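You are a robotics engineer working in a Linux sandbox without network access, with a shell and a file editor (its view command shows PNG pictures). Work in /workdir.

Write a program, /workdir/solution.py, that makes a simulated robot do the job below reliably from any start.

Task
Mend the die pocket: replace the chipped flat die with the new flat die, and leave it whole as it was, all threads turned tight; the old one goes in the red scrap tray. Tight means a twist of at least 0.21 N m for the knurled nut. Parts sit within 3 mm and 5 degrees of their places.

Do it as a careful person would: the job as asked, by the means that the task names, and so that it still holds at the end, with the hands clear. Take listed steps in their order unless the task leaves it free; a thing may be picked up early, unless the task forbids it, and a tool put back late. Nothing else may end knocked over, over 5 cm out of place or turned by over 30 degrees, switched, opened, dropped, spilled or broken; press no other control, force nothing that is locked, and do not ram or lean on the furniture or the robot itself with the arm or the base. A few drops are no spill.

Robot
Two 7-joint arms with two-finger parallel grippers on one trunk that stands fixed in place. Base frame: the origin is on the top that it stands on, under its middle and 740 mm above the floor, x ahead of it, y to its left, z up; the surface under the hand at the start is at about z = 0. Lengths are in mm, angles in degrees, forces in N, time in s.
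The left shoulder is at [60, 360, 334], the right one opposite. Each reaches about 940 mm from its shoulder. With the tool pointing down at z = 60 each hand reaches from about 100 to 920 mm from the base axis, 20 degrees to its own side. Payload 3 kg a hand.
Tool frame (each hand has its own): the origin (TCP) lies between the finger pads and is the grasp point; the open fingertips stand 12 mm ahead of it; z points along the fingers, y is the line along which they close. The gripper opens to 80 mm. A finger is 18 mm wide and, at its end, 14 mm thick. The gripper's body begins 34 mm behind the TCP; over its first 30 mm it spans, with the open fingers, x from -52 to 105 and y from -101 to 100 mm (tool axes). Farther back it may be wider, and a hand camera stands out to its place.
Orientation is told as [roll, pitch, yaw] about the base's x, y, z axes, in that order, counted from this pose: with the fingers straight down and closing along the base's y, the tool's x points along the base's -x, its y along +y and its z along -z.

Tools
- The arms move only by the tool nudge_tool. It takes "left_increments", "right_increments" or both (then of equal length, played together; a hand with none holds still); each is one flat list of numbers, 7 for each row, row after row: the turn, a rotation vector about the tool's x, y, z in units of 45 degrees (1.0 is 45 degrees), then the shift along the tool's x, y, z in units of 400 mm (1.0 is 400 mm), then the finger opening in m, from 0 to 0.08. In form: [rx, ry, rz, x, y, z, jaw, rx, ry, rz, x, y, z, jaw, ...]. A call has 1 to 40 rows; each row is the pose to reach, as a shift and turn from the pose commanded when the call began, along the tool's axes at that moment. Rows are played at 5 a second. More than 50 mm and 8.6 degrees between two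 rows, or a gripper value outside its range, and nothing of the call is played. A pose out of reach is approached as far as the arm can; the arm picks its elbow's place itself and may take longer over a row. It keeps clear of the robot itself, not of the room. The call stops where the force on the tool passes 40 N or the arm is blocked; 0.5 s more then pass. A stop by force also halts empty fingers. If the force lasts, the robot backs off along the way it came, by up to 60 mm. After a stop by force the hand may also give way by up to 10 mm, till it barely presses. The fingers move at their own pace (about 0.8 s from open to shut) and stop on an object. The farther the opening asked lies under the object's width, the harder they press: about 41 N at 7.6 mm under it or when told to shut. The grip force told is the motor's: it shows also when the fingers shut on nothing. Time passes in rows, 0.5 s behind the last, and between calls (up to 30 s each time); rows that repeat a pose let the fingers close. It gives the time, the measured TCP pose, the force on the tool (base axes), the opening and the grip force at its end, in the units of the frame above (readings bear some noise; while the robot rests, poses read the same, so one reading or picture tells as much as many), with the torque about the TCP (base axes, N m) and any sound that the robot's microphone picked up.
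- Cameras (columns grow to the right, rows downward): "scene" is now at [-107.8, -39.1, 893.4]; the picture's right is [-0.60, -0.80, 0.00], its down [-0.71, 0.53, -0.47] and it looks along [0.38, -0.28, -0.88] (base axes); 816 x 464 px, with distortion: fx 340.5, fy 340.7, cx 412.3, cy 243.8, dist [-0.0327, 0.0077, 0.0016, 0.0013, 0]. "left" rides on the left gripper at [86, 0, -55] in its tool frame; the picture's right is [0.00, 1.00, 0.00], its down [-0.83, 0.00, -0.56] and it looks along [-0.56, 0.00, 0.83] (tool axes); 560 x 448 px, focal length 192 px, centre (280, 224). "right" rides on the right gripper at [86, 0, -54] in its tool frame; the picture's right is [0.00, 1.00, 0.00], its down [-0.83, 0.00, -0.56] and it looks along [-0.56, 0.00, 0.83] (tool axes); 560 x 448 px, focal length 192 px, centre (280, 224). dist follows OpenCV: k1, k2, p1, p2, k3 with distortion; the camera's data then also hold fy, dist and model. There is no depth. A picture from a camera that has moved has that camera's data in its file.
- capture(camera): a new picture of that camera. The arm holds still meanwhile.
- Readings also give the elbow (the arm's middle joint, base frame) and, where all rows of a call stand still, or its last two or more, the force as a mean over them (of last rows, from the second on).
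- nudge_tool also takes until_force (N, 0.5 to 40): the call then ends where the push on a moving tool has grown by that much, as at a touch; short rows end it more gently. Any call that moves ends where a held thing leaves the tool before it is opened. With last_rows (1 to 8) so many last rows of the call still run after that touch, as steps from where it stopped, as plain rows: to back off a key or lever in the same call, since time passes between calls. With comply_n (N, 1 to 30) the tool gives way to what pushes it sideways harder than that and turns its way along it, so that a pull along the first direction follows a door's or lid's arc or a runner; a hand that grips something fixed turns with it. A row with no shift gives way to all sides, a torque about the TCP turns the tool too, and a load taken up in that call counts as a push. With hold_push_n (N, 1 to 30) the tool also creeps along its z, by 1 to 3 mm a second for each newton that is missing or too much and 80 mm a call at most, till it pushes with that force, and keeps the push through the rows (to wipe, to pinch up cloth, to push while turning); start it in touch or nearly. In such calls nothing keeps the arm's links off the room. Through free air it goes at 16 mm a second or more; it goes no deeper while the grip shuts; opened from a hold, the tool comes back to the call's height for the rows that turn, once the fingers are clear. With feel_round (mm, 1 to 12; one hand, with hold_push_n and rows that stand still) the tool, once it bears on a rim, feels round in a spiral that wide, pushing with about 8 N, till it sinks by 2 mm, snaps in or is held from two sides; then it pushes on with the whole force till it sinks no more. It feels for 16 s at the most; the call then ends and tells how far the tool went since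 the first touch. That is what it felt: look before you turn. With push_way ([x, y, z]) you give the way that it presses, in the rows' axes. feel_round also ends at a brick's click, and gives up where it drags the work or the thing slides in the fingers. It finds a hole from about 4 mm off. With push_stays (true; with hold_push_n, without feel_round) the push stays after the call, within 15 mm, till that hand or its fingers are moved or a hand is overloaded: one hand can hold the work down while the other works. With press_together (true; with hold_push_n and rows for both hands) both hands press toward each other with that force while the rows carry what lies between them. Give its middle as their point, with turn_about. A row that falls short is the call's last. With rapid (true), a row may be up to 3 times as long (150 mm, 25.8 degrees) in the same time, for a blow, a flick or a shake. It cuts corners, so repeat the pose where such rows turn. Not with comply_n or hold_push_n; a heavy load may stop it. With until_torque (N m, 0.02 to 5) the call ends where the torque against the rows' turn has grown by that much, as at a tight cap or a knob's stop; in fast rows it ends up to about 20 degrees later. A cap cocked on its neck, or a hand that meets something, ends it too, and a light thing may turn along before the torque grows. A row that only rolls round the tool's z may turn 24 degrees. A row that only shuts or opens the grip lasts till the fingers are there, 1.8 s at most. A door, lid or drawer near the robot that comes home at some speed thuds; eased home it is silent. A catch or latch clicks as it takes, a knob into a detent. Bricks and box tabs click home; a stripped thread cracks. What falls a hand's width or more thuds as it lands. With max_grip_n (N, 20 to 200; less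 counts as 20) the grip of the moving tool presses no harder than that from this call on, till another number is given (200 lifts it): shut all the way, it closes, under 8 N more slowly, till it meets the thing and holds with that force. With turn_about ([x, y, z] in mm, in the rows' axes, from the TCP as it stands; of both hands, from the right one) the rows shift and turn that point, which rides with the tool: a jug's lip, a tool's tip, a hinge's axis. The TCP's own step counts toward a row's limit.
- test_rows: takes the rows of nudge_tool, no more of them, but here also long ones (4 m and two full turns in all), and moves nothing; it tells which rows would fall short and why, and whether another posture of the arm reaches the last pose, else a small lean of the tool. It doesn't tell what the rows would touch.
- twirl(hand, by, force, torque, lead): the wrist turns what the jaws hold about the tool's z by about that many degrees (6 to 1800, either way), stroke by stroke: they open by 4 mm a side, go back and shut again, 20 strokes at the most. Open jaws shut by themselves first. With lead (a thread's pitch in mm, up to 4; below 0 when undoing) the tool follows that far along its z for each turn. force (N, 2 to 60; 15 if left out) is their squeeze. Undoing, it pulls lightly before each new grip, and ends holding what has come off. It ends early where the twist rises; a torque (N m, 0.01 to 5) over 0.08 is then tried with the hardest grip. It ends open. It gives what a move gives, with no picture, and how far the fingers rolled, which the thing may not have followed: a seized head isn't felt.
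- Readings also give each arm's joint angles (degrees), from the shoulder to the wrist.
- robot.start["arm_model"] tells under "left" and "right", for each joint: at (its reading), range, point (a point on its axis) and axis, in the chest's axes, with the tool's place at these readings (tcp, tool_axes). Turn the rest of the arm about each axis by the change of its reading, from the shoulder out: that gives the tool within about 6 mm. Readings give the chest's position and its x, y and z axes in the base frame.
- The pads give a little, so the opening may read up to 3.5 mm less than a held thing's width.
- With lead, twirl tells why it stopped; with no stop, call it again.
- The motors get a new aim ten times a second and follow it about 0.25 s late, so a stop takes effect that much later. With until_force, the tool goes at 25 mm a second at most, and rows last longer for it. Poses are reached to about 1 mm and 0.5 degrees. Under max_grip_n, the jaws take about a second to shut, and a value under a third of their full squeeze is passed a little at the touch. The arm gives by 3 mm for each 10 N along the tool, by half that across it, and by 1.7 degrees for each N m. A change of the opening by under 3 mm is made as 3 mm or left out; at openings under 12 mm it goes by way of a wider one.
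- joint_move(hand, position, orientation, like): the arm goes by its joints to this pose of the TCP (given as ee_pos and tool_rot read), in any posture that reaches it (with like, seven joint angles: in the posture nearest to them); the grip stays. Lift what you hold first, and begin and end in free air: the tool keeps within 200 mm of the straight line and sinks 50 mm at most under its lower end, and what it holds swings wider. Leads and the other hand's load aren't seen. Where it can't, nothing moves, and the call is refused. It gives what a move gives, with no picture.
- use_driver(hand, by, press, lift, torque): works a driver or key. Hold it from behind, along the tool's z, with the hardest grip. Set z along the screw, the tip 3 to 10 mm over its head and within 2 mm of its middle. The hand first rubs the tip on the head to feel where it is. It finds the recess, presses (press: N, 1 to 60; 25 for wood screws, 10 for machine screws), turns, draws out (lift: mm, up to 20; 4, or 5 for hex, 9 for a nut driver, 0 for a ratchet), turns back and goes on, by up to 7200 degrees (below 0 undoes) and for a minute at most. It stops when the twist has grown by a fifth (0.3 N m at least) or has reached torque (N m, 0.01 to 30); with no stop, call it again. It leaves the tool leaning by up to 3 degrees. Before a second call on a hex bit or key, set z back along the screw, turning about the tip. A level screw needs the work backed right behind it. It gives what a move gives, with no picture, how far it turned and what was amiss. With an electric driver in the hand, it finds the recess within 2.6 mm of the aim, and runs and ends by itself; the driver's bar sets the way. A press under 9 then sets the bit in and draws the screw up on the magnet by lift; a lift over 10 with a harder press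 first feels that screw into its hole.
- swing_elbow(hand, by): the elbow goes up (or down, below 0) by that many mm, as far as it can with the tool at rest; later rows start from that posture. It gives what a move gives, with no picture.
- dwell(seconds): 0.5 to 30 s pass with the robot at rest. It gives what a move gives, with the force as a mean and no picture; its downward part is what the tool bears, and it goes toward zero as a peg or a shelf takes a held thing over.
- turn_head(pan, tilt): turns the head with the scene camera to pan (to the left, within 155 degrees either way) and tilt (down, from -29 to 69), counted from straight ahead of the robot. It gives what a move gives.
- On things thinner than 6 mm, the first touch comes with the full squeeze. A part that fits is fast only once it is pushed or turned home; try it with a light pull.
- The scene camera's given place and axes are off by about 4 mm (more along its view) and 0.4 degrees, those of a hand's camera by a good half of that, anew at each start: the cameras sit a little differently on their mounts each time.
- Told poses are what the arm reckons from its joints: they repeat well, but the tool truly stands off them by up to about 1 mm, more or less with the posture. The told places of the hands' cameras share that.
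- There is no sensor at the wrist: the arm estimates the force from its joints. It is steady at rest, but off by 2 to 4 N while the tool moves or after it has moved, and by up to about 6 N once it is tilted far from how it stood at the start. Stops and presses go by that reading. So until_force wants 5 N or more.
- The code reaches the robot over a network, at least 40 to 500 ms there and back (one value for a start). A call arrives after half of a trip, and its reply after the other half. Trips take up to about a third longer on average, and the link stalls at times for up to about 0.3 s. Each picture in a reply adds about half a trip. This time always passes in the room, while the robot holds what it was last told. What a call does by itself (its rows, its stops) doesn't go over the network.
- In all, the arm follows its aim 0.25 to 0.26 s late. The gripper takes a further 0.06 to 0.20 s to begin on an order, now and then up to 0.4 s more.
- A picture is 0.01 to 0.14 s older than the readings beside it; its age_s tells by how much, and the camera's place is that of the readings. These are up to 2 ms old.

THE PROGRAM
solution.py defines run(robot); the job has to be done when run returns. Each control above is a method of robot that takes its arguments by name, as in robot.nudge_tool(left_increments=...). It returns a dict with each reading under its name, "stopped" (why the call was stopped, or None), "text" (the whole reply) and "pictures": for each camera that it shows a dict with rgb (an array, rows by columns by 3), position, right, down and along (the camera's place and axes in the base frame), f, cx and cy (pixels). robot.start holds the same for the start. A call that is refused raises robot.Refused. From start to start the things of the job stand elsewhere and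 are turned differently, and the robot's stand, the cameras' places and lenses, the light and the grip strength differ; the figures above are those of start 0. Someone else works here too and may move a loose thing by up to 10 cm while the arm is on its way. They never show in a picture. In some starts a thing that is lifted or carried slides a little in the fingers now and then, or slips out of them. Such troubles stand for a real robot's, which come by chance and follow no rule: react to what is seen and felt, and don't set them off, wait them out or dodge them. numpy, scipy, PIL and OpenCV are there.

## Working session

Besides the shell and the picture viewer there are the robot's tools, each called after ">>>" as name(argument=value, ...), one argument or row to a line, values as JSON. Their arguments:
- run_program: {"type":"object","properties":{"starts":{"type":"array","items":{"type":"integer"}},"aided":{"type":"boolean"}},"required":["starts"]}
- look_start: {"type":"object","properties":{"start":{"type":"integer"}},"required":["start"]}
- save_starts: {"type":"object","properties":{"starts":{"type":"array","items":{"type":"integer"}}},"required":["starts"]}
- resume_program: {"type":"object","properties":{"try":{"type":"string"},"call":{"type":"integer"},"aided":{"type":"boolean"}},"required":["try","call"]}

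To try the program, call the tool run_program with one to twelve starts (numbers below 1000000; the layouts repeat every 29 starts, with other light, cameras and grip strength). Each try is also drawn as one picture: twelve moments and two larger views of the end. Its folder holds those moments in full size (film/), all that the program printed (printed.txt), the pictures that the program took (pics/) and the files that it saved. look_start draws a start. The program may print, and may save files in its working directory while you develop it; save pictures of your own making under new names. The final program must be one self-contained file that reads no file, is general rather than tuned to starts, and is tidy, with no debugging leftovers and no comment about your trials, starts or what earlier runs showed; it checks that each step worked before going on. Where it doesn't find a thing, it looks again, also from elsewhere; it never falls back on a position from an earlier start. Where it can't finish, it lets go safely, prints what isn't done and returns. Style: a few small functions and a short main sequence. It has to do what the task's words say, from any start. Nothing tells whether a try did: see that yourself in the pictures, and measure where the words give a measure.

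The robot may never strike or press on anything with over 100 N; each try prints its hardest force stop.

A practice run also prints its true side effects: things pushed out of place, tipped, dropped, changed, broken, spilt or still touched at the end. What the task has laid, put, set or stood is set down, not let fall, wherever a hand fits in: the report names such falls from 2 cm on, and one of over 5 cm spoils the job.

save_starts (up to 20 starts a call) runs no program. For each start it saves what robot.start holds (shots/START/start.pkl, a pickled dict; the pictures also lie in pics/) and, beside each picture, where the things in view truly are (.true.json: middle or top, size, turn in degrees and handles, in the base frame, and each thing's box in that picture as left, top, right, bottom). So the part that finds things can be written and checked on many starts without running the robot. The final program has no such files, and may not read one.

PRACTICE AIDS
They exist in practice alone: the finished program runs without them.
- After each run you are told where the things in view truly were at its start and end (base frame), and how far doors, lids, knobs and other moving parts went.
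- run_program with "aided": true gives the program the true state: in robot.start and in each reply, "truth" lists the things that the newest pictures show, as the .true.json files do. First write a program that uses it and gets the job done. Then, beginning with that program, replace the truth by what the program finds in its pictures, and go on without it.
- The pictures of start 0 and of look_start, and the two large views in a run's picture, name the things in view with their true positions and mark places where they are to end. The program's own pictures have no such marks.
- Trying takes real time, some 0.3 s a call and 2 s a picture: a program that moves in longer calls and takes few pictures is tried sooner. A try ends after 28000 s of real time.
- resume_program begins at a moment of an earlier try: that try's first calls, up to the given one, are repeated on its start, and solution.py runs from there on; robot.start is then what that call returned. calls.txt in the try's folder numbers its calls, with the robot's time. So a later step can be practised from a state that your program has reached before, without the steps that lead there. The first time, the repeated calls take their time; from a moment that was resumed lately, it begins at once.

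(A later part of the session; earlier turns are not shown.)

```bash
cd /workdir && sed -n 1,330p src/5_job.py
```

```text
# ---------------------------------------------------------------- the job

SURE, GOOD, FAIR = .68, .55, .42                        # qualities of a fit; a fair one does for what was expected
FLAT, FREE = (4, 4, 0, 0, 0, 4), (4, 4, 4, 5, 5, 5)     # how a thing may differ from a guess
HELD = (1.5, .3, 2, .3, 3, .3)                          # and how it may shift between the fingers
LOOKOUTS = [(330, -300), (120, -200), (330, 0), (330, 300), (420, -480), (120, 200)]
PITCHES = (0, 10, -10, 20, -20, 35, -35, 45, -45, 55)       # how the hand may lean on a part
ALONGS = np.array((0, 4, -4, 8, -8, 15, -15, 25, -25, 36, -36))     # and how far from its middle it may take it

Grip = namedtuple('Grip', 'cost awkward arm pose width opening')
Stage = namedtuple('Stage', 'poses strain')             # what gives its hand poses, and how awkward they may be
Goal = namedtuple('Goal', 'host seats')                 # poses on a thing, any of which will do
TABLE = Goal(None, [])


class Job:
    def __init__(self, robot):
        self.robot, self.bench, self.random = robot, Bench(), np.random.default_rng(0)
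        self.arms = [Arm(robot, side, self.bench) for side in ('left', 'right')]
        self.arm, self.tray_home = self.arms[0], None

    # ------------------------------------------------------------ looking

    def overview(self):
        """The table from above, with the arms out of the way."""
        for arm in self.arms:
            arm.park()
        self.robot.turn_head(pan=0, tilt=66)
        picture = self.robot.capture(camera='scene')['pictures']['scene']
        return View(picture, told_pose(picture))

    def survey(self):
        """Find the things from above, choose the arm for the pocket, and take a close look with its camera."""
        bench, overview = self.bench, self.overview()
        bench.measure(overview)
        for thing in (bench.pocket, bench.tray, bench.new_die):
            thing.place(next(bench.guesses(thing, [overview], True)))
        work = [bench.pocket.pose @ frame(x, 0, 60, yaw) for x in (-35, 35) for yaw in range(0, 360, 20)]
        self.arms.sort(key=lambda arm: arm.strain(work).clip(0, 100).sum())
        self.calibrate(self.find(bench.pocket, bench.pocket.pose))
        for thing in (bench.new_die, bench.tray):
            self.find(thing, thing.pose)
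        self.tray_home = bench.tray.pose
        return True

    def calibrate(self, views):
        """Work out from pictures of the whole pocket how the camera sits on the hand."""
        arm, pocket = self.arm, self.bench.pocket
        fit = refine(Thing('', WHOLE), views, [], pocket.pose, FLAT, mount_give=arm.mount_give)
        pocket.place(fit.pose)
        arm.camera, arm.mount_give = arm.camera @ fit.mount, (0,) * 6

    def look_round(self, place):
        """Pictures of a place from four sides, or from as near to it as the hand gets."""
        arm, views = self.arm, []
        inward = (HUB - place) / max(np.linalg.norm(HUB - place), 1)
        for wrist in np.array((-135, -45, 45, 135)) * (1 if arm.polar(arm.pose)[3] < 0 else -1):
            for shift, z in product((0, 40, 80, 130, 200), (125, 180)):
                pose = arm.upright(place + shift * inward, z, wrist)
                if arm.strain(pose) < 70 and arm.room(pose, arm.jaw) > 10 and arm.route(pose):
                    arm.travel(pose)
                    views.append(arm.look())
                    break
        return views

    def spot(self, thing, views, hunch):
        """The best fit of a thing that may be anywhere in these pictures, but is likeliest to be near this pose."""
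        best = Fit(0, np.eye(4), np.eye(4))
        for lying in (True, False)[:1 + thing.loose] if views else ():
            for guess in chain([thing.pose, hunch], self.bench.guesses(thing, views, lying)):
                flips = [thing.rested(pose) if lying else pose for pose in guess @ FLIPS[:4 if thing.loose else 2]]
                for give in np.outer((1, 2), FLAT if lying else FREE):
                    fit = self.bench.fit(thing, views, flips, give, mount_give=self.arm.mount_give)
                    doubt = (.08 * (not lying) + .15 * self.bench.floats(thing, fit.pose)
                             + np.clip(apart(fit.pose, hunch) - 100, 0, 300) / 1200)
                    if fit.quality - doubt > best.quality:
                        best = fit._replace(quality=fit.quality - doubt)
                    if best.quality > SURE:
                        return best
        return best

    def hunches(self, thing, first):
        """Where to look for a thing: at this pose, where it seems to be from above, and all over the table."""
        yield first
        if not self.arm.load:
            yield from self.bench.guesses(thing, [self.overview()], True)
        yield from (frame(*place) for place in LOOKOUTS)

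    def find(self, thing, first):
        """Look round until the thing is seen from close by, or else settle for the best sighting."""
        hunches, seen, sightings = self.hunches(thing, first), [], []
        while (hunch := next(hunches, None)) is not None:
            if any(apart(hunch, other) < 60 for other in seen):
                continue
            seen.append(hunch)
            views = self.look_round(hunch[:2, 3])
            for host in (self.bench.pocket, self.bench.tray):       # what fell may have knocked them aside
                if thing.fell and apart(host.pose, hunch) < 170 and (fit := self.spot(host, views, host.pose)).quality > SURE:
                    host.place(fit.pose)
            fit = self.spot(thing, views, hunch)
            if fit.quality > FAIR and apart(fit.pose, hunch) < 120:
                sightings.append((fit, views))
                if thing.is_at(fit.pose, 8, 10) or fit.quality > (GOOD if apart(fit.pose, hunch) < 60 else SURE):
                    break
            if fit.quality > .3:
                hunches = chain([fit.pose], hunches)
        if not sightings:
            raise GiveUp(f'the {thing.name} is nowhere to be seen')
        fit, views = max(sightings, key=lambda sighting: sighting[0].quality)
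        self.bench.settle(thing, fit.pose)
        return views

    def confirm(self, thing, views, least=FAIR):
        """Whether the pictures show the thing about where it is thought to be. If so, its pose is put right."""
        before = thing.pose
        fit = self.bench.fit(thing, views, before @ FLIPS[:1 if thing.mark is None else 4],
                             FLAT if thing.tip(before) < 2 else FREE, .1, mount_give=self.arm.mount_give)
        if fit.quality < least or np.linalg.norm(fit.pose[:3, 3] - before[:3, 3]) > 6:
            return False
        self.bench.settle(thing, fit.pose)
        return True

    def track(self, thing, view=None, least=FAIR):
        """Make sure of a thing and of what it rests on. False if the hand had to go and look for one of them."""
        view = view or self.arm.look()
        for each in filter(None, (thing.host, thing)):
            if not self.confirm(each, [view], least if each.loose else GOOD):
                self.find(each, self.arm.pose)
                return False
        return True

    def check_hold(self, view):
        """See how the part sits in the fingers; it may have slid down."""
        arm, part = self.arm, self.arm.load
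        guesses = [raised(part.pose, -slide) for slide in (0, 3, 6)]
        fit = self.bench.fit(part, [view], guesses, HELD, axes=arm.pose[:3, :3])
        if fit.quality > FAIR:
            part.place(fit.pose, arm)

    # ------------------------------------------------------------ planning

    def pinches(self, part):
        """Hand poses from above that have the part between the fingers, each with its width there and a cost."""
        up, depth, options = part.pose[2, :3], part.depth(part.pose), []
        spins = np.degrees(np.arctan2(up[1], up[0])) + np.arange(0, 90, 15) if part.round else [0]
        for spin, quarter in product(spins, QUARTERS):
            upright = part.pose @ frame(yaw=spin) @ quarter
            length, width, height = part.half @ abs(quarter[:3, :3])
            if upright[2, 2] > .5 and abs(upright[2, 1]) < .75 and 10 * part.round < width < 30:
                deep, shallow = (4, 9) if part.round else (np.clip(height - 4, 4, 21), height + 5.5)
                for along, pitch, lift in product(ALONGS[abs(ALONGS) <= max(length - 7, 4)], PITCHES, (deep, shallow)):
                    pose = upright @ frame(along, 0, max(lift, 13.7 + abs(pitch) / 13 - depth), pitch=pitch)
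                    if tilt(pose) < 58 and (lift == deep or abs(along) < 20):
                        lean = 1.5 * tilt(pose) + 100 * abs(pose[2, 1])
                        options.append((pose, 2 * width, abs(along) + 2 * width + lean + 60 * (lift > deep)))
        return map(np.array, zip(*options))

    def grips(self, arm, part):
        """The ways to take the part that touch nothing else."""
        poses, widths, costs = self.pinches(part)
        strains, helper = arm.strain(poses), arm is not self.arms[0]
        costs += strains / 2 + 1000 * helper
        costs += self.random.uniform(0, 40 * max(len(part.trail) - 2, 0), len(costs))      # to get out of a rut
        awkward = (strains > 75) | (abs(poses[:, 2, 1]) > .5) | (helper and part.host is self.bench.pocket)
        for k in np.flatnonzero(strains < 100):
            for opening in widths[k] + (16, 7):
                if arm.room(poses[k], opening, part if part.round else None) > .6:
                    yield Grip(costs[k], awkward[k], arm, poses[k], widths[k], opening)
                    break

    def onto_seats(self, goal, arm, part, hold):
        """Hand poses, with their costs, that bring the part, held like this, to the goal."""
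        if arm.load and arm.balked or goal.host is self.bench.pocket and arm is not self.arms[0]:
            return [], []
        poses = (goal.host.pose @ np.array(goal.seats)[:, None] @ part.twins).reshape(-1, 4, 4) @ np.linalg.inv(hold)
        return poses, np.repeat(np.arange(len(goal.seats)), len(part.twins))

    def onto_table(self, spots, turns, tip, arm, part, hold):
        """The same for the table, with at most so many turns left and so far to tip."""
        poses, costs = [], []
        for pitch in PITCHES:
            lying = frame(pitch=pitch) @ hold
            if part.turns_left(lying) <= turns and part.tip(lying) < tip:
                poses += list(spots[arm][0] @ frame(*((0, 0, part.depth(lying)) - lying[:3, 3]), pitch=pitch))
                costs += list(spots[arm][1] + abs(pitch) + 3 * part.tip(lying))
        return np.array(poses), np.array(costs)

    def spots(self, arm, part, goal):
        """Free places on the table, each at all turns, with costs. They suit this arm and the one that goes on."""
        bench, taker = self.bench, self.arms[0]
        if goal.host is bench.tray:
            taker = min(self.arms, key=lambda arm: max(arm.strain(bench.tray.pose @ FLIPS[:2]).min(), 60))
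        poses = np.array([frame(*spot) for spot in bench.spots])[:, None] @ SPINS[::2]
        own, later = (each.strain(poses).clip(0, 200).reshape(-1, 4, 3) for each in (arm, taker))
        room = np.min([clearance(poses[:, 0], [Box(frame(), np.zeros(3))], obstacles) - margin for obstacles, margin
                       in ((bench.around(part), part.half[0]), (bench.fixtures[1:], 60))], axis=0)
        distance = np.linalg.norm(bench.spots - bench.pocket.pose[:3, 3], axis=1)
        costs = 2 * (60 - room).clip(0) + (200 - distance).clip(0) + distance / 4 + 1000 * (room < 30)
        costs += 2 * later.mean((1, 2)) + own.min((1, 2)) + (180 - room).clip(0) * (part.turns_left(part.pose) > 0)
        costs += (abs(bench.spots[:, 1]) - 300).clip(0) / 2         # well away from the table's edges
        costs += sum(40 * (np.linalg.norm(bench.spots - used, axis=1) < 70) for used in part.trail)
        best = []
        for k in np.argsort(costs):
            if len(best) < 7 and (np.linalg.norm(bench.spots[best] - bench.spots[k], axis=1) > 70).all():
                best.append(k)
        return poses[best].reshape(-1, 4, 4), (costs[best, None] + np.tile(later[best].max(1), 4) / 2).ravel()

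    def stages(self, part, goal):
        """Where to take a part, by preference: to the goal, or to the table, as near the right way up as can be."""
        spots = {arm: self.spots(arm, part, goal) for arm in self.arms}
        return ([Stage(partial(self.onto_seats, goal), strain) for strain in (50, 88) if goal.host] +
                [Stage(partial(self.onto_table, spots, *limits), 70) for limits in ((0, 8), (0, 28), (1, 8), (2, 8))])

    def releases(self, stage, arm, part, grip, leeway=0):
        """The best hand poses at which the part, taken with the hand at grip, can be let go at this stage."""
        hold = relative(grip, part.pose)
        poses, costs = stage.poses(arm, part, hold)
        if not len(poses):
            return []
        strains, width = arm.strain(poses), 2 * (part.half[0] if part.round else part.half @ abs(hold[1, :3]))
        costs = costs + strains + abs(arm.polar(poses)[:, 3] - arm.polar(grip)[3]) / 20
        fine = (strains < stage.strain + leeway) & (tilt(poses) < 58 + leeway / 4)
        for obstacles in (self.bench.fixtures[:1], self.bench.obstacles(part)):     # the table alone is quick to test
            if fine.any():
                fine[fine] = clearance(poses[fine], hand_boxes(width + 8), obstacles) > .5 - leeway / 30
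        return list(poses[fine][costs[fine].argsort()[:12]])

    def can_reach(self, pose):
        return self.arm.route(raised(pose, HOVER), pose) is not None

    def choose_grip(self, part, goal):
        """A grip from which the part can be taken on, if there is one. The other arm helps if need be."""
        grips = sorted((grip for arm in self.arms for grip in self.grips(arm, part)), key=lambda grip: grip.cost)
        refused = set()
        for awkward, stage, (k, grip) in product((False, True), self.stages(part, goal), enumerate(grips)):
            if grip.awkward == awkward and k not in refused and (releases := self.releases(stage, grip.arm, part, grip.pose)):
                self.use(grip.arm)
                if not self.can_reach(grip.pose):
                    refused.add(k)
                elif any(map(self.can_reach, releases)):
                    return grip
        return None

    def slides(self, arm, part):
        """Shifts, the best first, by which the part can slide to where it is easier to take; lengthwise is safest."""
        poses, widths, costs = self.pinches(part)
        options = []
        for way, length in product(range(0, 360, 15), (30, 60, 100, 150)):
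            shifts = np.array([frame(*step * frame(yaw=way)[:3, 0]) for step in range(0, length + 1, 10)])
            gaps = self.bench.gaps(part, shifts @ part.pose)
            if gaps.min() > min(gaps[0] - 1, 5):
                hands, end = shifts[-1] @ poses, (shifts[-1] @ part.pose)[:3, 3]
                cramps = arm.strain(hands) + (costs - costs.min()) / 2
                best = cramps.argsort()[:24]
                room = clearance(hands[best], hand_boxes(widths.min() + 16), self.bench.obstacles(part)[1:])
                cramp = (cramps[best] + 4 * (15 - room).clip(0)).min() + max(120 - end[0], 0)     # not toward the robot
                sideways = abs(np.sin(np.radians(way - yaw_of(part.pose)))) * (part.half[0] - part.half[1])
                rut = sum(np.linalg.norm(end - used) < 40 for used in part.trail)
                options.append((cramp + 3 * sideways + 40 * rut + length / 5, shifts[-1]))
        return [shift for cost, shift in sorted(options, key=lambda option: option[0]) if cost < 280]

    def choose_drag(self, arm, part):
        """A path on which the shut fingers, pressing on the part's top, can slide it. They right themselves if they can."""
        top = part.pose[2, 3] + part.depth(frame(roll=180) @ part.pose) + 12
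        places = [part.pose @ frame(along * (part.half[0] - part.half[1])) for along in (0, .95, -.95)[:3 - 2 * part.round]]
        touches = np.array([frame(*place[:2, 3], top, *angles) for place, *angles
                            in product(places, range(0, 360, 15), (0, 15, 30, -15, -30), (0, 20, -20))])
        costs = arm.strain(touches) + tilt(touches) + 1000 * (arm.room(touches, 0, part) < 2)
        touches = list(filter(self.can_reach, touches[np.argsort(costs)[:min(np.sum(costs < 160), 40)]]))
        for shift, touch in product(self.slides(arm, part) if touches else (), touches):
            for end in (shift @ frame(*touch[:3, 3], yaw_of(touch)), shift @ touch):
                if arm.room(end, 0, part) > 2:
                    drag = [touch, *arm.between(touch, end, 5, 4)]
                    if arm.room(drag, 0, part).min() > 2 and arm.route(raised(touch, HOVER), *drag[::4], end):
                        return drag
        return None

    def choose_release(self, part, goal):
        for stage in self.stages(part, goal):
            for release in self.releases(stage, self.arm, part, self.arm.pose, leeway=20):
                if self.can_reach(release):
                    return release
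        raise Mishap(f'there is no place to put the {part.name}')

    # ------------------------------------------------------------ handling

    def use(self, arm):
        if arm is not self.arm:
            self.arm.park()
            self.arm = arm

    def drag(self, part):
        """Slide a part that no hand can take out of its corner."""
        for arm in self.arms:
            self.use(arm)
            if drag := self.choose_drag(arm, part):
                break
        else:
            raise GiveUp(f'the {part.name} lies where no hand can take it')
        arm.jaw = 0
        arm.travel(raised(drag[0], HOVER))
        arm.lower(drag[0])
        arm.press(drag[:1] * 4 + drag, 10)
        part.trail.append(part.pose[:3, 3])
        part.place(frame(*(drag[-1] - drag[0])[:3, 3]) @ part.pose)
        self.back_off(part)

    def approach(self, part, pose, opening):
        """Bring the open fingers round the part, following it if it is a little off. False if it has been moved."""
        arm, before = self.arm, part.pose
        arm.jaw = opening
        arm.travel(raised(pose, HOVER))
        if not self.track(part) or not part.is_at(before, 6, 6):
            arm.snags.append(pose)
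            return False
        hold = relative(pose, before)
        if part.round:
            pose = frame(*(part.pose - before)[:3, 3]) @ pose
        else:
            pose = min(part.pose @ part.twins @ np.linalg.inv(hold), key=arm.miss)
        arm.move(raised(pose, HOVER))
        arm.descend(pose)
        if not self.confirm(part, [arm.look()]) or np.linalg.norm((relative(arm.pose, part.pose) - hold)[:3, 3]) > 4:
            raise arm.snag(f'the {part.name} is not between the fingers')
        return True

    def lift(self, part, width):
        """Shut the fingers on the part and raise it. False if it is fast."""
```

```bash
cd /workdir && sed -n 331,600p src/5_job.py; cat dev/harness.py dev/build.sh dev/tv.py dev/show.py dev/ev.sh
```

```text
        arm, start, hold = self.arm, self.arm.pose, relative(self.arm.pose, part.pose)
        arm.set_jaw(0)
        if not width - 4.5 < arm.gap < width + 2:
            raise arm.snag(f'the fingers did not close on the {part.name}')
        hold[1, 3] = 0
        arm.load, arm.load_gap, arm.due, arm.balked = part, arm.gap, part.pose, False
        part.place(arm.pose @ hold, arm)
        if arm.move(raised(arm.pose, HOVER), until_force=13 if part.round else 22):
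            arm.move(start, 3)
            self.let_go(arm.due)
            return False
        self.check_hold(arm.look())
        return True

    def let_go(self, pose):
        part, self.arm.load = self.arm.load, None
        self.bench.settle(part, pose)
        part.fell = False
        self.arm.set_jaw(self.arm.gap + 10)

    def put(self, part, goal):
        """Set the part down at the goal, or on the table if it has to be taken anew, and see where it rests."""
        arm = self.arm
        release = self.choose_release(part, goal)
        target = release @ part.offset
        host = self.bench.host_at(target)
        seat = relative(host.pose, target) if host else None
        arm.travel(raised(release, HOVER))
        view = arm.look()
        self.check_hold(view)
        if host and not self.track(host, view):
            return
        arm.due = target = host.pose @ seat if host else target
        release = target @ np.linalg.inv(part.offset)
        arm.move(raised(release, HOVER))
        arm.lower(release)
        self.press_home(part, target)
        self.let_go(target)
        part.trail.append(target[:3, 3])
        arm.move(raised(arm.pose, HOVER))
        self.track(part)

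    def press_home(self, part, target):
        """If the part bears too high up, it has slid in the fingers or it rests on a rim and has to be felt in."""
        for attempt in range(3):
            if part.pose[2, 3] > target[2, 3] + 1.5:
                self.check_hold(self.arm.look())
            if part.pose[2, 3] < target[2, 3] + 3.5:
                return
            if attempt < 2:
                self.arm.press([self.arm.pose] * 3, 8, feel_round=3)
        self.arm.balked = True
        raise Mishap(f'the {part.name} does not go down into its place')

    def has_arrived(self, part, goal):
        if part.host is not goal.host or goal.host and part.fell:
            return False
        if goal.host is self.bench.pocket:
            return part.is_at(goal.host.pose @ goal.seats[0], 2.5, 4.5)
        return part.pose[2, 3] - part.depth(part.pose) < 7

    def carry(self, part, goal):
        """Take the part one stage nearer to the goal. True once it is there."""
        if not self.arm.load:
            if self.has_arrived(part, goal):
                part.trail.clear()
                return True
            grip = self.choose_grip(part, goal)
            if grip is None and part.fell and part.host is goal.host is self.bench.tray:
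                part.fell = False       # no hand fits in to set it down anew
            elif grip is None:
                self.drag(part)
            if grip is None or not self.approach(part, grip.pose, grip.opening):
                return False
            self.read_label(part)
            if not self.lift(part, grip.width):
                raise Mishap(f'the {part.name} does not come free')
        self.put(part, goal)
        return False

    def read_label(self, part):
        """The new die goes in the way round that the old one's label shows."""
        if part is self.bench.old_die and self.bench.new_die.mark is None:
            self.bench.new_die.mark = Mark(self.arm.look().face(part.pose, part, (26, 44)), 3)

    def persist(self, step, *arguments):
        """Repeat a step until it has worked; after a mishap, back off and look for the step's part again first."""
        shaken = False
        for _ in range(30):
            try:
                if shaken:
                    self.back_off(*arguments[:1])
                if shaken or not self.arm.load:
                    self.arm.unwind()
                shaken = False
                if step(*arguments):
                    for arm in self.arms:
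                        arm.snags.clear()
                    return
            except Mishap as mishap:
                print(f'Trying again: {mishap}.')
                shaken = True
        raise GiveUp('it failed again and again')

    def back_off(self, part=None):
        arm = self.arm
        if not arm.load and arm.gap > 1.5:
            arm.set_jaw(max(arm.jaw, arm.gap + 8))
        with suppress(Mishap):
            arm.rise()
        if part and not arm.load:
            arm.set_jaw(max(arm.jaw, 28))
            self.track(part, least=SURE)

    # ------------------------------------------------------------ threads

    def around(self, nut, yaw):
        return frame(*nut.pose[:2, 3], nut.pose[2, 3] + 4, yaw)

    def choose_stroke(self, nut):
        """The hand's yaw round the nut and the widest anticlockwise swing that it can make from there."""
        arm = self.arm
        for span in (160, 115, 69, 46):
            swings = [[self.around(nut, start + turn) for turn in np.linspace(0, span, 8)] for start in range(0, 360, 12)]
            swings = [swing for swing in swings if arm.strain(swing).max() < 100 and arm.room(swing, 40, nut).min() > .6
                      and arm.polar(swing[0])[3] < arm.polar(swing[-1])[3]]
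            for swing in sorted(swings, key=lambda swing: arm.strain(swing).max())[:3]:
                if arm.route(raised(swing[0], HOVER), swing[0], swing[-1]):
                    return yaw_of(swing[0]), span
        raise GiveUp('there is no room to turn the nut')

    def turn(self, nut, yaw, span, total):
        """Turn the nut anticlockwise by the total angle, in strokes from this yaw that are no wider than the span."""
        arm, count = self.arm, int(np.ceil(abs(total) / span))
        for _ in range(count):
            arm.move(self.around(nut, yaw), 1.8)
            arm.roll(0, total / count)
            if not 24 < arm.gap < 30:
                raise Mishap('the fingers did not close on the nut')
            nut.offset = raised(nut.seat, np.clip(self.height(nut) + total / count / 360 * PITCH, 0, THREAD))
            arm.roll(40, -total / count)

    def height(self, nut):
        return nut.offset[2, 3] - nut.seat[2, 3]

    def on_stud(self, nut):
        return nut.host is self.bench.pocket and nut.is_at(nut.host.pose @ raised(nut.seat, THREAD / 2), THREAD, 8)

    def unscrew(self, nut):
        """Undo the nut until it lifts off its stud."""
        if self.arm.load or not self.on_stud(nut):
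            return True
        yaw, span = self.choose_stroke(nut)
        if not self.approach(nut, self.around(nut, yaw), 44):
            return False
        self.turn(nut, yaw, span, 360 * (THREAD - self.height(nut)) / PITCH + 230)
        return self.lift(nut, 28)

    def screw_on(self, nut):
        """Set the nut on its stud, run it down, and tighten it until the wrist has twice felt more than enough twist."""
        arm, pocket = self.arms[0], self.bench.pocket
        if self.arm.load or nut.fell or not self.on_stud(nut):
            self.persist(self.carry, nut, Goal(pocket, [raised(nut.seat, THREAD)]))
        yaw, span = self.choose_stroke(nut)
        if not self.approach(nut, self.around(nut, yaw + span), 44):
            return False
        self.turn(nut, yaw + span, span, -360 * self.height(nut) / PITCH)
        checks = []
        while checks[-2:] != [True, True]:
            if len(checks) > 15:
                raise Mishap('the nut does not get tight')
            arm.move(self.around(nut, yaw + span), 1.8)
            checks.append(arm.twist(min(span, 120), 1.4 * TIGHT))
            arm.move(self.around(nut, yaw + span), 1.8)
            self.turn(nut, yaw + span, span, -45)       # on to where the fingers slide on the knurl
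        arm.move(raised(arm.pose, HOVER))
        self.track(nut)
        return nut.is_at(pocket.pose @ nut.seat, 2, 4)

    # ------------------------------------------------------------ finishing

    def choose_shove(self, home):
        """A hold on the tray's wall by which a hand can slide it to this pose."""
        tray, options = self.bench.tray, []
        walls = [frame(yaw=yaw) @ frame(0, reach, 8) for yaw, reach in zip(range(0, 360, 90), (47, 77) * 2)]
        for arm, wall, along, flip in product(self.arms, walls, (0, 20, -20), FLIPS[:2]):
            hold = wall @ frame(along) @ flip
            path = [tray.pose @ hold, *arm.between(tray.pose @ hold, home @ hold)]
            room = min(arm.room(path[0], 22)[0], arm.room(path, 22, tray, self.bench.old_die).min(), 8)
            if room > 2:
                options.append((arm.strain(path).max() - 10 * room, arm, hold, path))
        for _, arm, hold, path in sorted(options, key=lambda option: option[0]):
            self.use(arm)
            if arm.route(raised(path[0], HOVER), *path):
                return hold
        raise GiveUp('no hand can slide the scrap tray back')

    def return_tray(self):
        """Slide the tray back if a part that slipped has knocked it aside."""
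        tray = self.bench.tray
        if not any(arm.slips for arm in self.arms):
            return True
        self.find(tray, tray.pose)
        if tray.is_at(self.tray_home, 25, 15):
            return True
        home = max(self.tray_home @ tray.twins, key=lambda pose: relative(pose, tray.pose)[0, 0])
        hold = self.choose_shove(home)
        if self.approach(tray, tray.pose @ hold, 22):
            self.arm.set_jaw(0)
            self.arm.move(home @ hold, until_force=12)
            tray.place(tray.rested(self.arm.pose @ np.linalg.inv(hold)))
            self.back_off()
        return False

    def inspect(self):
        bench = self.bench
        views = self.find(bench.pocket, bench.pocket.pose)
        for part in (bench.new_die, *bench.clamps, *bench.nuts):
            if not (self.confirm(part, views) and part.is_at(bench.pocket.pose @ part.seat, 3, 5)):
                raise GiveUp(f'the {part.name} does not seem to sit in its place')
        return True

    def withdraw(self):
        """Set down what is still in the hand, and take the hand away."""
        arm = self.arm
        if arm.load:
            arm.move(raised(arm.pose, -arm.pose[2, 3]), until_force=6)
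            self.let_go(arm.load.pose)
        self.back_off()
        arm.park()
        return True


def run(robot):
    job = Job(robot)
    bench = job.bench
    in_tray = Goal(bench.tray, [frame(x, 0, z, yaw, roll=roll) for (z, roll), yaw, x
                                in product(((8, 0), (1, 90)), (0, 25, -25), (0, 18, -18))])
    steps = [('find the pocket, the tray and the new die', job.survey)]
    for nut in bench.nuts:
        steps += [('undo a nut', job.unscrew, nut), ('lay a nut aside', job.carry, nut, TABLE)]
    steps += [('lay a clamp aside', job.carry, clamp, TABLE) for clamp in bench.clamps]
    steps += [('put the chipped die in the scrap tray', job.carry, bench.old_die, in_tray)]
    steps += [(f'put the {part.name} in its place', job.carry, part, Goal(bench.pocket, [part.seat]))
              for part in (bench.new_die, *bench.clamps)]
    steps += [('screw a nut on tight', job.screw_on, nut) for nut in bench.nuts]
    steps += [('leave the scrap tray in its place', job.return_tray), ('check the whole pocket', job.inspect)]
    try:
        while steps:
            job.persist(*steps[0][1:])
            steps.pop(0)
        print('The die pocket is mended.')
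    except GiveUp as reason:
        print(f'Stopped: {reason}. Not done: {"; ".join(step[0] for step in steps)}.')
    with suppress(GiveUp):
        job.persist(job.withdraw)


# ================= development harness =================
import pickle as _pk, time as _time, traceback as _tb, builtins as _bi
_log = open('log.txt', 'w')
_T0 = _time.time()
class _S: clock = 0; truth = []; calls = 0; views = 0; tests = 0; mishaps = 0
np.set_printoptions(suppress=True, precision=1, linewidth=200)
def L(*a):
    _log.write('%4d %5.0f ' % (_S.calls, _S.clock) + ' '.join(str(x) for x in a) + '\n'); _log.flush()
def print(*a):
    L('PRINT', *a); _bi.print('[%d]' % _S.calls, *a)
def _fmt(T):
    e = Rotation.from_matrix(T[:3, :3] @ frame(pitch=1e-3)[:3, :3]).as_euler('ZYX', degrees=True)
    return '(%.1f %.1f %.1f | %.1f %.1f %.1f)' % (*T[:3, 3], *e)
_NAMES = {'die pocket': 'die pocket', 'scrap tray': 'scrap tray', 'new die': 'flat die', 'chipped die': 'chipped flat die', 'clamp': 'die clamp', 'nut': 'knurled nut'}
def _err(thing, T):
    c = [t for t in _S.truth if t['name'] == _NAMES[thing.name] and 'centre' in t]
    if not c: return ''
    t = min(c, key=lambda t: np.linalg.norm(T[:3, 3] - t['centre'])); p = np.array(t['centre'], float)
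    if thing.name == 'die pocket': p[2] = 8
    if thing.name == 'scrap tray': p[2] = 13
    if thing.name == 'nut': p += 3 * T[:3, 2]
    y = wrap(yaw_of(T) - t['yaw'] - 90 * (thing.name == 'clamp'))
    return 'ERR %s yaw %s tilt %s' % (T[:3, 3] - p, '-' if thing.round else '%.1f' % y, t['tilt'])
class _Robot:
    def __init__(s, r): s._r = r; s.start = r.start; s.Refused = r.Refused
    def __getattr__(s, name):
        def call(**kw):
            _S.calls += 1
            try: r = getattr(s._r, name)(**kw)
            except s.Refused as e:
                L('REFUSED', name, e); raise
            _S.clock = r.get('clock', _S.clock)
            if name == 'capture':
                _S.truth = r.get('truth', []); _S.pic = r['pictures'][kw['camera']]
            elif name == 'test_rows':
                _S.tests += 1
                if 'every row' not in r['text']: L('   test:', r['text'][:170].replace('\n', ' '))
            elif name == 'joint_move':
                L('   JOINT_MOVE', r[kw['hand'] + '_joint angles'], r['stopped'] or '')
            elif name == 'twirl':
                h = kw['hand']; L('   twirl', kw['by'], r[h + '_ee_pos'], r[h + '_tool_rot'], r['stopped'], [l for l in r['text'].split('\n') if 'rolled' in l or 'strokes' in l or 'sound' in l])
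            elif name == 'nudge_tool':
                h = 'left' if 'left_increments' in kw else 'right'
                L('   move', h[0], len(kw[h + '_increments']) // 7, {k: v for k, v in kw.items() if 'incr' not in k} or '', r[h + '_ee_pos'], r[h + '_tool_rot'], 'F', r[h + '_wrist_force'], 'Mz', r[h + '_moment'][2], 'gap', r[h + '_finger_gap'], r[h + '_grasp_force'], 'J', ' '.join('%.0f' % q for q in r[h + '_joint angles']), r['stopped'] or '',
                  *[l for l in r['text'].split('\n') if 'sound' in l or 'reach' in l or 'feel' in l or 'felt' in l or 'sank' in l or 'touch' in l])
            return r
        return call
_look = Arm.look
def look(self):
    v = _look(self); _S.views += 1; v.number = _S.views
    pic = dict(_S.pic); pic['rgb'] = cv2.imencode('.png', pic['rgb'], [cv2.IMWRITE_PNG_COMPRESSION, 1])[1] if SAVE_RGB else None
    with open('views.pkl', 'ab') as f:
        _pk.dump(dict(n=_S.views, call=_S.calls, pic=pic, camera=self.camera, hand=self.pose, gap=self.gap, truth=_S.truth, things=[t.pose for t in self.bench.things], mark=self.bench.new_die.mark and tuple(self.bench.new_die.mark), spots=self.bench.spots, side=self.side, ends=self.bench.ends), f)
    return v
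SAVE_RGB = False
Arm.look = look
_fit = Bench.fit
def fit(self, thing, views, guesses, *a, **k):
    f = _fit(self, thing, views, guesses, *a, **k)
    L('  fit', thing.name, 'views', [getattr(v, 'number', 0) for v in views], 'q %.2f' % f.quality, _fmt(f.pose), 'moved', f.pose[:3, 3] - guesses[0][:3, 3], _err(thing, f.pose),
      'mount %s' % f.mount[:3, 3] if np.any(f.mount[:3, 3]) else '', 'hold ' + _fmt(relative(thing.host.pose, f.pose)) if isinstance(thing.host, Arm) else '')
    return f
Bench.fit = fit
def _wrap(cls, name):
    f = getattr(cls, name)
    def g(self, *a, **k):
        L(name.upper(), *[getattr(x, 'name', None) or (_fmt(x) if getattr(x, 'shape', 0) == (4, 4) else getattr(getattr(x, 'host', 0), 'name', x)) for x in a])
        return f(self, *a, **k)
    setattr(cls, name, g)
_wrap(Arm, 'unwind') if 0 else None
for _n in ('overview', 'survey', 'find', 'choose_grip', 'approach', 'lift', 'put', 'back_off', 'unscrew', 'screw_on', 'withdraw', 'drag', 'inspect', 'return_tray', 'choose_shove'):
    if hasattr(Job, _n): _wrap(Job, _n)
_run = run
def run(robot):
    try: _run(_Robot(robot))
    except Exception:
        L(_tb.format_exc()); _bi.print(_tb.format_exc()[-700:])
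    _bi.print('calls %d views %d tests %d clock %.0f wall %.0f cpu %.0f' % (_S.calls, _S.views, _S.tests, _S.clock, _time.time() - _T0, _time.process_time()))
#!/bin/bash
cd /workdir
if [ "$1" = clean ]; then cat src/*.py > solution.py; else cat src/*.py dev/harness.py $1 > solution.py; fi
python -c "import ast;ast.parse(open('/workdir/solution.py').read())" && wc -l solution.py
import sys,glob,pickle,json,time,os
sys.path.insert(0,'/workdir/dev')
from sheet import sheet
exec(''.join(open(f).read() for f in sorted(glob.glob('/workdir/src/*.py'))))
np.set_printoptions(suppress=True,precision=2,linewidth=200)
def true_pose(t):
    n=t['name']; c=list(t['centre'])
    if n=='die pocket': c[2]=8
    if n=='knurled nut': c[2]+=3*np.cos(np.radians(t['tilt']))
    return frame(*c,yaw=t['yaw']+(90 if n=='die clamp' else 0),roll=t['tilt'])
KIND={'die pocket':POCKET,'flat die':NEW_DIE,'chipped flat die':OLD_DIE,'die clamp':CLAMP,'knurled nut':NUT,'scrap tray':TRAY}
TH={k:Thing(k,v) for k,v in KIND.items()}
def yaw_of(T): return np.degrees(np.arctan2(T[1,0],T[0,0]))
def hview(s,mount=np.eye(4)):
    H=frame(*s['p']); H[:3,:3]=s['R']@np.diag([-1.,1,-1])
    v=View(s['pic'],H@CAMERA@mount,H,s.get('gap',80)); v.hand=H; v.rgb=s['pic']['rgb']; return v
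def overlay(v,items,others=[],box=(0,0,560,448),z=1.5,text=''):
    x0,y0,x1,y1=box; rgb=v.rgb.copy()
    rgb[cv2.morphologyEx(v.open,cv2.MORPH_GRADIENT,np.ones((2,2),np.uint8))>0]=(0,255,255)
    im=cv2.resize(rgb[y0:y1,x0:x1],None,fx=z,fy=z,interpolation=cv2.INTER_CUBIC)
    for th,T in items:
        P,n,f,w=match_edges(v,th,T,others,np.eye(4),1.5)
        for u,g in zip(v.project(placed(T,P)),w):
            cv2.circle(im,tuple(np.int32(((u+.5-[x0,y0])*z-.5)*16)),16,(0,255,0) if g else (255,0,255),-1,cv2.LINE_AA,4)
    cv2.putText(im,text,(5,18),0,.55,(255,255,0),2)
    return im
def load_views(run):
    out={}
    with open(f'{run}/views.pkl','rb') as f:
        while True:
            try: d=pickle.load(f)
            except EOFError: break
            d['run']=run; out[d['n']]=d
    return out
def rview(d,mount=None):
    pic=dict(d['pic']); fs=sorted(glob.glob(f"{d['run']}/pics/*_left.png")+glob.glob(f"{d['run']}/pics/*_right.png"))
    fs=sorted([f for f in fs if not os.path.basename(f).startswith('000')],key=lambda f:int(os.path.basename(f).split('_')[0]))
    pic['rgb']=cv2.imread(fs[d['n']-1])[...,::-1].copy()
    v=View(pic,d['hand']@(d['camera'] if mount is None else CAMERA@mount),d['hand'],d['gap']); v.hand=d['hand']; v.rgb=pic['rgb']; return v
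def rbench(d):
    B=Bench()
    for th,T in zip(B.things,d['things']): th.host=None; th.offset=T
    B.new_die.mark=d['mark'] and Mark(*d['mark']); B.ends=d['ends']; B.spots=d.get('spots')
    B.fixtures+=[Box(frame(end,lane,0,pitch=26)@frame(100,0,150),np.array((100,25,150))) for end,lane in zip(B.ends,B.lanes)]
    return B
class FakeRobot:
    Refused=ValueError
    def __init__(s):
        s.start=pickle.load(open('/workdir/shots/0/start.pkl','rb'))
    def test_rows(s,**k): return {'text':'every row is in reach'}
def rjob(d,main=None):
    J=Job(FakeRobot()); B=rbench(d); J.bench=B
    for a in J.arms: a.bench=B
    J.arms.sort(key=lambda a:a.side!=(main or d['side'])); J.arm=J.arms[0]; J.arm.pose=d['hand']; J.arm.jaw=d['gap']
    return J
def fmt(T):
    e = Rotation.from_matrix(T[:3, :3] @ frame(pitch=1e-3)[:3, :3]).as_euler('ZYX', degrees=True)
    return '(%.1f %.1f %.1f | %.1f %.1f %.1f)' % (*T[:3, 3], *e)
# show.py RUN thing_index views... : overlay the believed pose of a thing
import sys; sys.path.insert(0,'/workdir/dev')
from tv import *
run='/workdir/runs/'+sys.argv[1]; k=int(sys.argv[2]); D=load_views(run); ims=[]
zoom=float(os.environ.get('Z',1))
for n in map(int,sys.argv[3:]):
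    d=D[n]; v=rview(d); B=rbench(d); th=B.things[k]
    T=th.pose
    if os.environ.get('NEXT'): T=D[n+1]['things'][k]
    items=[(th,T)] if T is not None else []
    if zoom>1:
        c=v.project(T[None,:3,3])[0]; w,h=int(280/zoom),int(224/zoom); x0=int(np.clip(c[0]-w,0,560-2*w)); y0=int(np.clip(c[1]-h,0,448-2*h))
        ims.append(overlay(v,items,B.around(th),(x0,y0,x0+2*w,y0+2*h),zoom,str(n)))
    else: ims.append(overlay(v,items,B.around(th),z=1,text=str(n)))
ims=[cv2.resize(i,(560,448)) for i in ims]
while len(ims)%2 and len(ims)>1: ims.append(0*ims[0])
im=np.vstack([np.hstack(ims[i:i+2]) for i in range(0,len(ims),2)])
cv2.imwrite('/workdir/dev/m0.png',im[...,::-1])
#!/bin/bash
# ev.sh run from to : log without tests, level travel and all but the best of each batch of fits
W=${W:-215} /workdir/dev/lg.sh $1 $2 $3 | grep -v 'test:' | python3 -c "
import sys,re
best=None
def flush():
    global best
    if best: print(best[1],end='')
    best=None
for l in sys.stdin:
    m=re.match(r'\s*(\d+) \d+ fit (.*?) views (\[.*?\]) q ([\d.]+)',l)
    if m:
        key=m.group(2)+m.group(3); q=float(m.group(4))
        if best and best[2]!=key: flush()
        if not best or q>best[0]: best=(q,l,key)
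        continue
    flush()
    if re.search(r'move . \d+ (\{.until_force.: 10\} )?\[[-\d.]+, [-\d.]+, (1[278]\d|2[34]\d|39\d|40\d)\.',l) and 'stopped' not in l and 'reach' not in l: continue
    print(re.sub(r'\{.until_force.: (\d+)\}',r'uf\1',l).replace('; the commanded pose','|'),end='')
flush()"
```

```bash
cd /workdir && cat dev/t_mark2.py; grep -n "fit new die\|fit chipped\|APPROACH\|LIFT\|PUT" runs/042_start208/log.txt | cut -c1-170 | sed -n 1,200p | awk 'NR<=75' 
```

```text
exec(open('/workdir/dev/tv.py').read())
tests=[]
for r in sorted(glob.glob('runs/019_*')+glob.glob('runs/021_*')):
    D=load_views(r)
    for n,d in D.items():
        for t in d['truth']:
            if t['name']!='die clamp' or np.linalg.norm(d['hand'][:2,3]-t['centre'][:2])>15 or t['tilt']>3 or d['hand'][2,3]-t['centre'][2]>80 : continue
            if any(u['name']=='knurled nut' and np.linalg.norm(np.subtract(u['centre'],t['centre'])[:2])<10 for u in d['truth']): continue
            v=rview(d); f=refine(TH['die clamp'],[v],[],true_pose(t),(4,4,.01,0,0,4)); tests.append((v,f.pose,int(d['hand'][2,3]-t['centre'][2]),t['centre'][2]))
def face(v,T,shape,h):
    y,x=(np.indices(shape)-(np.array(shape)[:,None,None]-1)/2)/2
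    return read(v.tones,v.project(placed(T,np.dstack([x,y,0*x+6+h]))))[...,1].copy()
G=lambda f,s:cv2.GaussianBlur(f,(0,0),s)
def st(w):
    def g(f):
        d=cv2.morphologyEx(f,cv2.MORPH_BLACKHAT,np.ones((4*w+1,)*2,np.uint8)); return d-G(d,w)
    return g
for k,filt in {'raw':lambda f:f,'st3':st(3),'st5':st(5),'st6':st(6),'st8':st(8)}.items():
  for h in (0,.7):
   for pad in ((8,8),(8,16)):
    m=filt(clamp_mark()); out=[]
    for v,T,z,zz in tests:
        a,b=[cv2.matchTemplate(filt(face(v,T@F,np.add(m.shape,pad),h)),m,cv2.TM_CCOEFF_NORMED).max() for F in FLIPS[:2]]; out.append((a,b,z,zz))
    o=np.array(out); d=o[:,0]-o[:,1]; seat=(o[:,3]==56)&(o[:,2]<60)
    print(k,h,pad,' | '.join('n %d right %.2f margin %.2f low %s'%(s.sum(),o[s,0].mean(),d[s].mean(),np.sort(d[s])[:3]) for s in (seat,~seat)))
25:  43    63   fit new die views [5, 6, 7, 8] q 0.21 (278.1 79.2 17.0 | 110.3 0.0 0.0) moved [-1.1  6.8  0. ] ERR [14.1  4.2 -0. ] yaw 8.3 tilt 0  
26:  43    63   fit new die views [5, 6, 7, 8] q 0.74 (263.5 74.3 17.0 | 102.2 0.0 0.0) moved [-15.7   1.9   0. ] ERR [-0.5 -0.7 -0. ] yaw 0.2 tilt 0  
35:  60    77 APPROACH nut (340.2 -128.5 77.0 | 0.0 0.0 0.0) 44
77: 101   172 LIFT nut 28
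81: 104   176 PUT nut Goal(host=None, seats=[])
91: 115   189 APPROACH nut (295.8 -79.1 77.0 | 0.0 0.0 0.0) 44
104: 138   208 APPROACH nut (296.5 -79.3 77.0 | 36.0 0.0 0.0) 44
145: 178   301 LIFT nut 28
149: 181   305 PUT nut Goal(host=None, seats=[])
159: 193   318 APPROACH clamp (339.6 -128.8 63.7 | 41.9 0.0 0.0) 42.400000000000006
168: 201   327 LIFT clamp 26.400000000000006
172: 204   331 PUT clamp Goal(host=None, seats=[])
183: 217   345 APPROACH clamp (295.3 -79.2 63.7 | 42.0 0.0 0.0) 42.400000000000006
192: 225   355 LIFT clamp 26.400000000000006
196: 228   359 PUT clamp Goal(host=None, seats=[])
207: 241   373 APPROACH chipped die (335.3 -88.0 55.5 | 131.7 20.0 0.0) 36.0
212: 246   382   fit chipped die views [38] q 0.75 (337.7 -92.2 33.0 | 131.8 0.0 0.0) moved [ 2.6 -3.8  0. ] ERR [ 2.7 -3.2 -0. ] yaw -0.2 tilt 0  
215: 249   385   fit chipped die views [39] q 0.69 (338.5 -93.5 33.0 | 132.4 0.0 0.0) moved [ 0.8 -1.3  0. ] ERR [ 3.5 -4.5 -0. ] yaw 0.4 tilt 0  
216: 250   385 LIFT chipped die 20.0
219: 253   389   fit chipped die views [41] q 0.57 (337.6 -92.5 72.7 | 132.2 -2.1 0.5) moved [-0.6  1.  -1.7] ERR [ 3.6 -3.5 -2.3] yaw 0.2 tilt 0  hold (7.8 -0.2 -23.0 | 
220: 253   389 PUT chipped die scrap tray
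226: 261   399   fit chipped die views [42] q 0.54 (106.8 -116.6 61.1 | 104.5 1.9 0.6) moved [ 0.2 -0.4 -2.2] ERR [ 1.8 -5.6 -3.9] yaw 0.5 tilt 2  hold (8.2 -0.3 -25.2 | 
233: 266   406   fit chipped die views [43] q 0.70 (105.9 -108.3 21.0 | 104.5 0.0 0.0) moved [-1.9  5.1  0. ] ERR [-0.1  0.7 -0. ] yaw 0.5 tilt 0  
235: 268   406 APPROACH new die (263.5 74.3 30.0 | 102.2 0.0 0.0) 36.0
239: 273   413   fit new die views [44] q 0.74 (263.6 74.4 17.0 | 102.1 -0.0 180.0) moved [0.  0.1 0. ] ERR [-0.4 -0.6 -0. ] yaw 0.1 tilt 0  
241: 275   413 APPROACH new die (262.8 78.3 30.0 | 102.1 45.0 0.0) 36.0
245: 280   421   fit new die views [45] q 0.90 (263.2 75.4 17.0 | 102.1 -0.0 -180.0) moved [-0.4  1.1  0. ] ERR [-0.8  0.4  0. ] yaw 0.1 tilt 0  
248: 283   424   fit new die views [46] q 0.80 (263.4 75.1 17.0 | 102.3 -0.0 180.0) moved [ 0.2 -0.3  0. ] ERR [-0.6  0.1  0. ] yaw 0.3 tilt 0  
249: 283   424 LIFT new die 20.000000000000004
252: 286   428   fit new die views [47] q 0.90 (263.1 73.7 53.8 | 101.8 0.7 180.0) moved [ 0.2 -1.2 -4.9] ERR [ 0.1 -1.3 -5.2] yaw -0.2 tilt 0  hold (8.9 0.0 -16.5 | 0.3 
253: 286   428 PUT new die die pocket
257: 292   437   fit new die views [48] q 0.82 (249.8 210.0 86.4 | -177.3 -86.2 177.2) moved [-0.1 -0.2  0.1] ERR [-5.2  0.  -0.6] yaw -6.4 tilt 90  hold (9.0 0.2 -16.5 |
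262: 297   444   fit new die views [49] q 0.72 (254.0 210.6 45.0 | 0.0 -90.0 0.0) moved [4.  0.6 0. ] ERR [1.  0.6 0. ] yaw -168.5 tilt 90  
272: 307   444 APPROACH new die (254.0 210.6 66.0 | 0.0 -10.0 -0.0) 36.0
277: 313   458   fit new die views [50] q 0.63 (254.4 210.5 45.0 | 178.8 -90.0 0.0) moved [ 0.4 -0.1  0. ] ERR [1.4 0.5 0. ] yaw 10.3 tilt 90  
279: 315   458 APPROACH new die (258.3 210.5 66.0 | 178.8 -35.0 -0.0) 36.0
283: 320   468   fit new die views [51] q 0.70 (254.3 210.8 45.0 | -0.7 -90.0 0.0) moved [-0.   0.3  0. ] ERR [1.3 0.8 0. ] yaw -169.2 tilt 90  
291: 328   468 APPROACH new die (254.3 210.8 66.0 | -0.7 -10.0 0.0) 36.0
295: 333   480   fit new die views [52] q 0.68 (254.1 210.1 45.0 | 179.0 -90.0 -0.0) moved [-0.3 -0.7  0. ] ERR [1.1 0.1 0. ] yaw -169.5 tilt 90  
297: 335   480 APPROACH new die (258.1 210.0 66.0 | 179.0 -35.0 -0.0) 36.0
301: 340   490   fit new die views [53] q 0.58 (254.6 210.9 45.0 | -1.5 -90.0 0.0) moved [0.5 0.8 0. ] ERR [1.6 0.9 0. ] yaw -170.0 tilt 90  
315: 354   490 APPROACH new die (254.6 210.9 66.0 | -1.5 -10.0 0.0) 36.0
319: 359   502   fit new die views [54] q 0.67 (254.4 210.5 45.0 | 179.2 -90.0 -0.0) moved [-0.3 -0.4  0. ] ERR [1.4 0.5 0. ] yaw -169.3 tilt 90  
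321: 361   502 APPROACH new die (254.4 210.5 66.0 | -0.8 55.0 0.0) 36.0
325: 366   510   fit new die views [55] q 0.85 (254.1 210.5 45.0 | 178.1 -90.0 -0.0) moved [-0.3  0.   0. ] ERR [1.1 0.5 0. ] yaw -170.4 tilt 90  
328: 369   513   fit new die views [56] q 0.62 (253.4 210.9 45.0 | -179.7 -90.0 -0.0) moved [-0.7  0.4  0. ] ERR [0.4 0.9 0. ] yaw -168.2 tilt 90  
329: 369   513 LIFT new die 20.000000000000004
332: 372   517   fit new die views [57] q 0.95 (251.7 209.7 84.9 | -4.7 -88.2 -175.3) moved [-1.  -0.1 -2.1] ERR [-1.3 -0.3 -2.1] yaw -97.7 tilt 90  hold (17.1 -0.1 -14.8
333: 372   517 PUT new die die pocket
337: 378   527   fit new die views [58] q 0.85 (400.6 -422.5 61.9 | -89.8 -0.9 1.5) moved [ 0.1 -3.5  0.7] ERR [ 0.6 -1.5 -0.1] yaw 0.2 tilt 0  hold (14.7 -0.2 -12.2 | -1
342: 383   534   fit new die views [59] q 0.77 (400.1 -417.8 17.0 | -89.7 0.0 0.0) moved [0.1 2.2 0. ] ERR [0.1 1.2 0. ] yaw 0.3 tilt 0  
344: 385   534 APPROACH new die (400.1 -417.8 30.0 | 90.3 0.0 -0.0) 36.000000000000014
348: 390   541   fit new die views [60] q 0.83 (400.2 -418.0 17.0 | -89.9 -0.0 -180.0) moved [ 0.2 -0.2  0. ] ERR [0.2 1.  0. ] yaw 0.1 tilt 0  
350: 392   541 APPROACH new die (400.2 -418.0 30.0 | 90.1 -35.0 -0.0) 36.0
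354: 397   548   fit new die views [61] q 0.80 (400.1 -419.9 17.0 | -90.0 -0.0 -180.0) moved [-0.1 -1.9  0. ] ERR [ 0.1 -0.9  0. ] yaw 0.0 tilt 0  
357: 400   552   fit new die views [62] q 0.70 (399.1 -416.9 17.0 | -89.4 -0.0 -180.0) moved [-1.  3.  0.] ERR [-0.9  2.1  0. ] yaw 0.6 tilt 0  
358: 400   552 LIFT new die 20.0
361: 403   556   fit new die views [63] q 1.00 (399.4 -419.7 58.9 | -89.6 -0.4 179.9) moved [-0.2 -2.3  0.2] ERR [-0.6  0.3 -0.1] yaw 0.4 tilt 0  hold (-7.2 0.2 -10.7 | -
362: 403   556 PUT new die die pocket
368: 411   568   fit new die views [64] q 0.72 (430.7 150.2 87.0 | 107.3 -88.9 42.9) moved [ 0.2  0.3 -0.2] ERR [-0.3  0.2 -0. ] yaw -16.7 tilt 90  hold (-7.1 -0.1 -10.9 
373: 416   575   fit new die views [65] q 0.70 (429.9 150.5 45.0 | 149.8 -90.0 0.0) moved [-0.1  0.5  0. ] ERR [-0.1  0.5  0. ] yaw -127.5 tilt 90  
375: 418   575 APPROACH new die (433.3 148.5 66.0 | 149.8 -35.0 -0.0) 36.0
379: 423   582   fit new die views [66] q 0.81 (426.9 152.7 45.0 | -30.1 -90.0 0.0) moved [-3.   2.2  0. ] ERR [-3.1  2.7  0. ] yaw 52.6 tilt 90  
381: 425   582 APPROACH new die (419.9 156.7 66.0 | -30.1 -35.0 -0.0) 36.0
385: 430   594   fit new die views [67] q 0.75 (428.8 150.6 45.0 | 148.6 -90.0 0.0) moved [ 2.  -2.1  0. ] ERR [-1.2  0.6  0. ] yaw -128.7 tilt 90  
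387: 432   594 APPROACH new die (432.2 148.6 66.0 | 148.6 -35.0 0.0) 36.0
391: 437   603   fit new die views [68] q 0.77 (428.9 151.4 45.0 | -29.8 -90.0 -0.0) moved [0.1 0.8 0. ] ERR [-1.1  1.4  0. ] yaw -127.1 tilt 90  
397: 444   613 APPROACH new die (428.9 151.4 66.0 | 150.2 55.0 -0.0) 36.0
400: 448   625   fit new die views [69] q 0.72 (429.8 150.7 45.0 | -28.6 -90.0 0.0) moved [ 0.9 -0.7  0. ] ERR [-0.2  0.7  0. ] yaw 54.1 tilt 90  
403: 451   629   fit new die views [70] q 0.82 (429.9 150.6 45.0 | -28.8 -90.0 -0.0) moved [ 0.1 -0.1  0. ] ERR [-0.1  0.6  0. ] yaw -126.1 tilt 90  
404: 451   629 LIFT new die 20.000000000000004
407: 454   632   fit new die views [71] q 0.90 (430.1 150.5 84.8 | 126.7 -89.7 -155.4) moved [ 0.4 -0.1 -1.7] ERR [ 0.1  0.5 -1.2] yaw 124.8 tilt 90  hold (18.9 -0.1 -13.
408: 454   632 PUT new die die pocket
412: 460   643   fit new die views [72] q 0.80 (249.2 268.1 59.8 | -120.0 0.1 -0.5) moved [-0.8 -1.6  0.4] ERR [0.2 0.1 0.8] yaw -0.0 tilt 0  hold (17.7 -0.2 -12.4 | -179
417: 465   650   fit new die views [73] q 0.88 (250.3 270.2 17.0 | -120.0 0.0 -0.0) moved [0.3 0.2 0. ] ERR [0.3 0.2 0. ] yaw 0.0 tilt 0  
```

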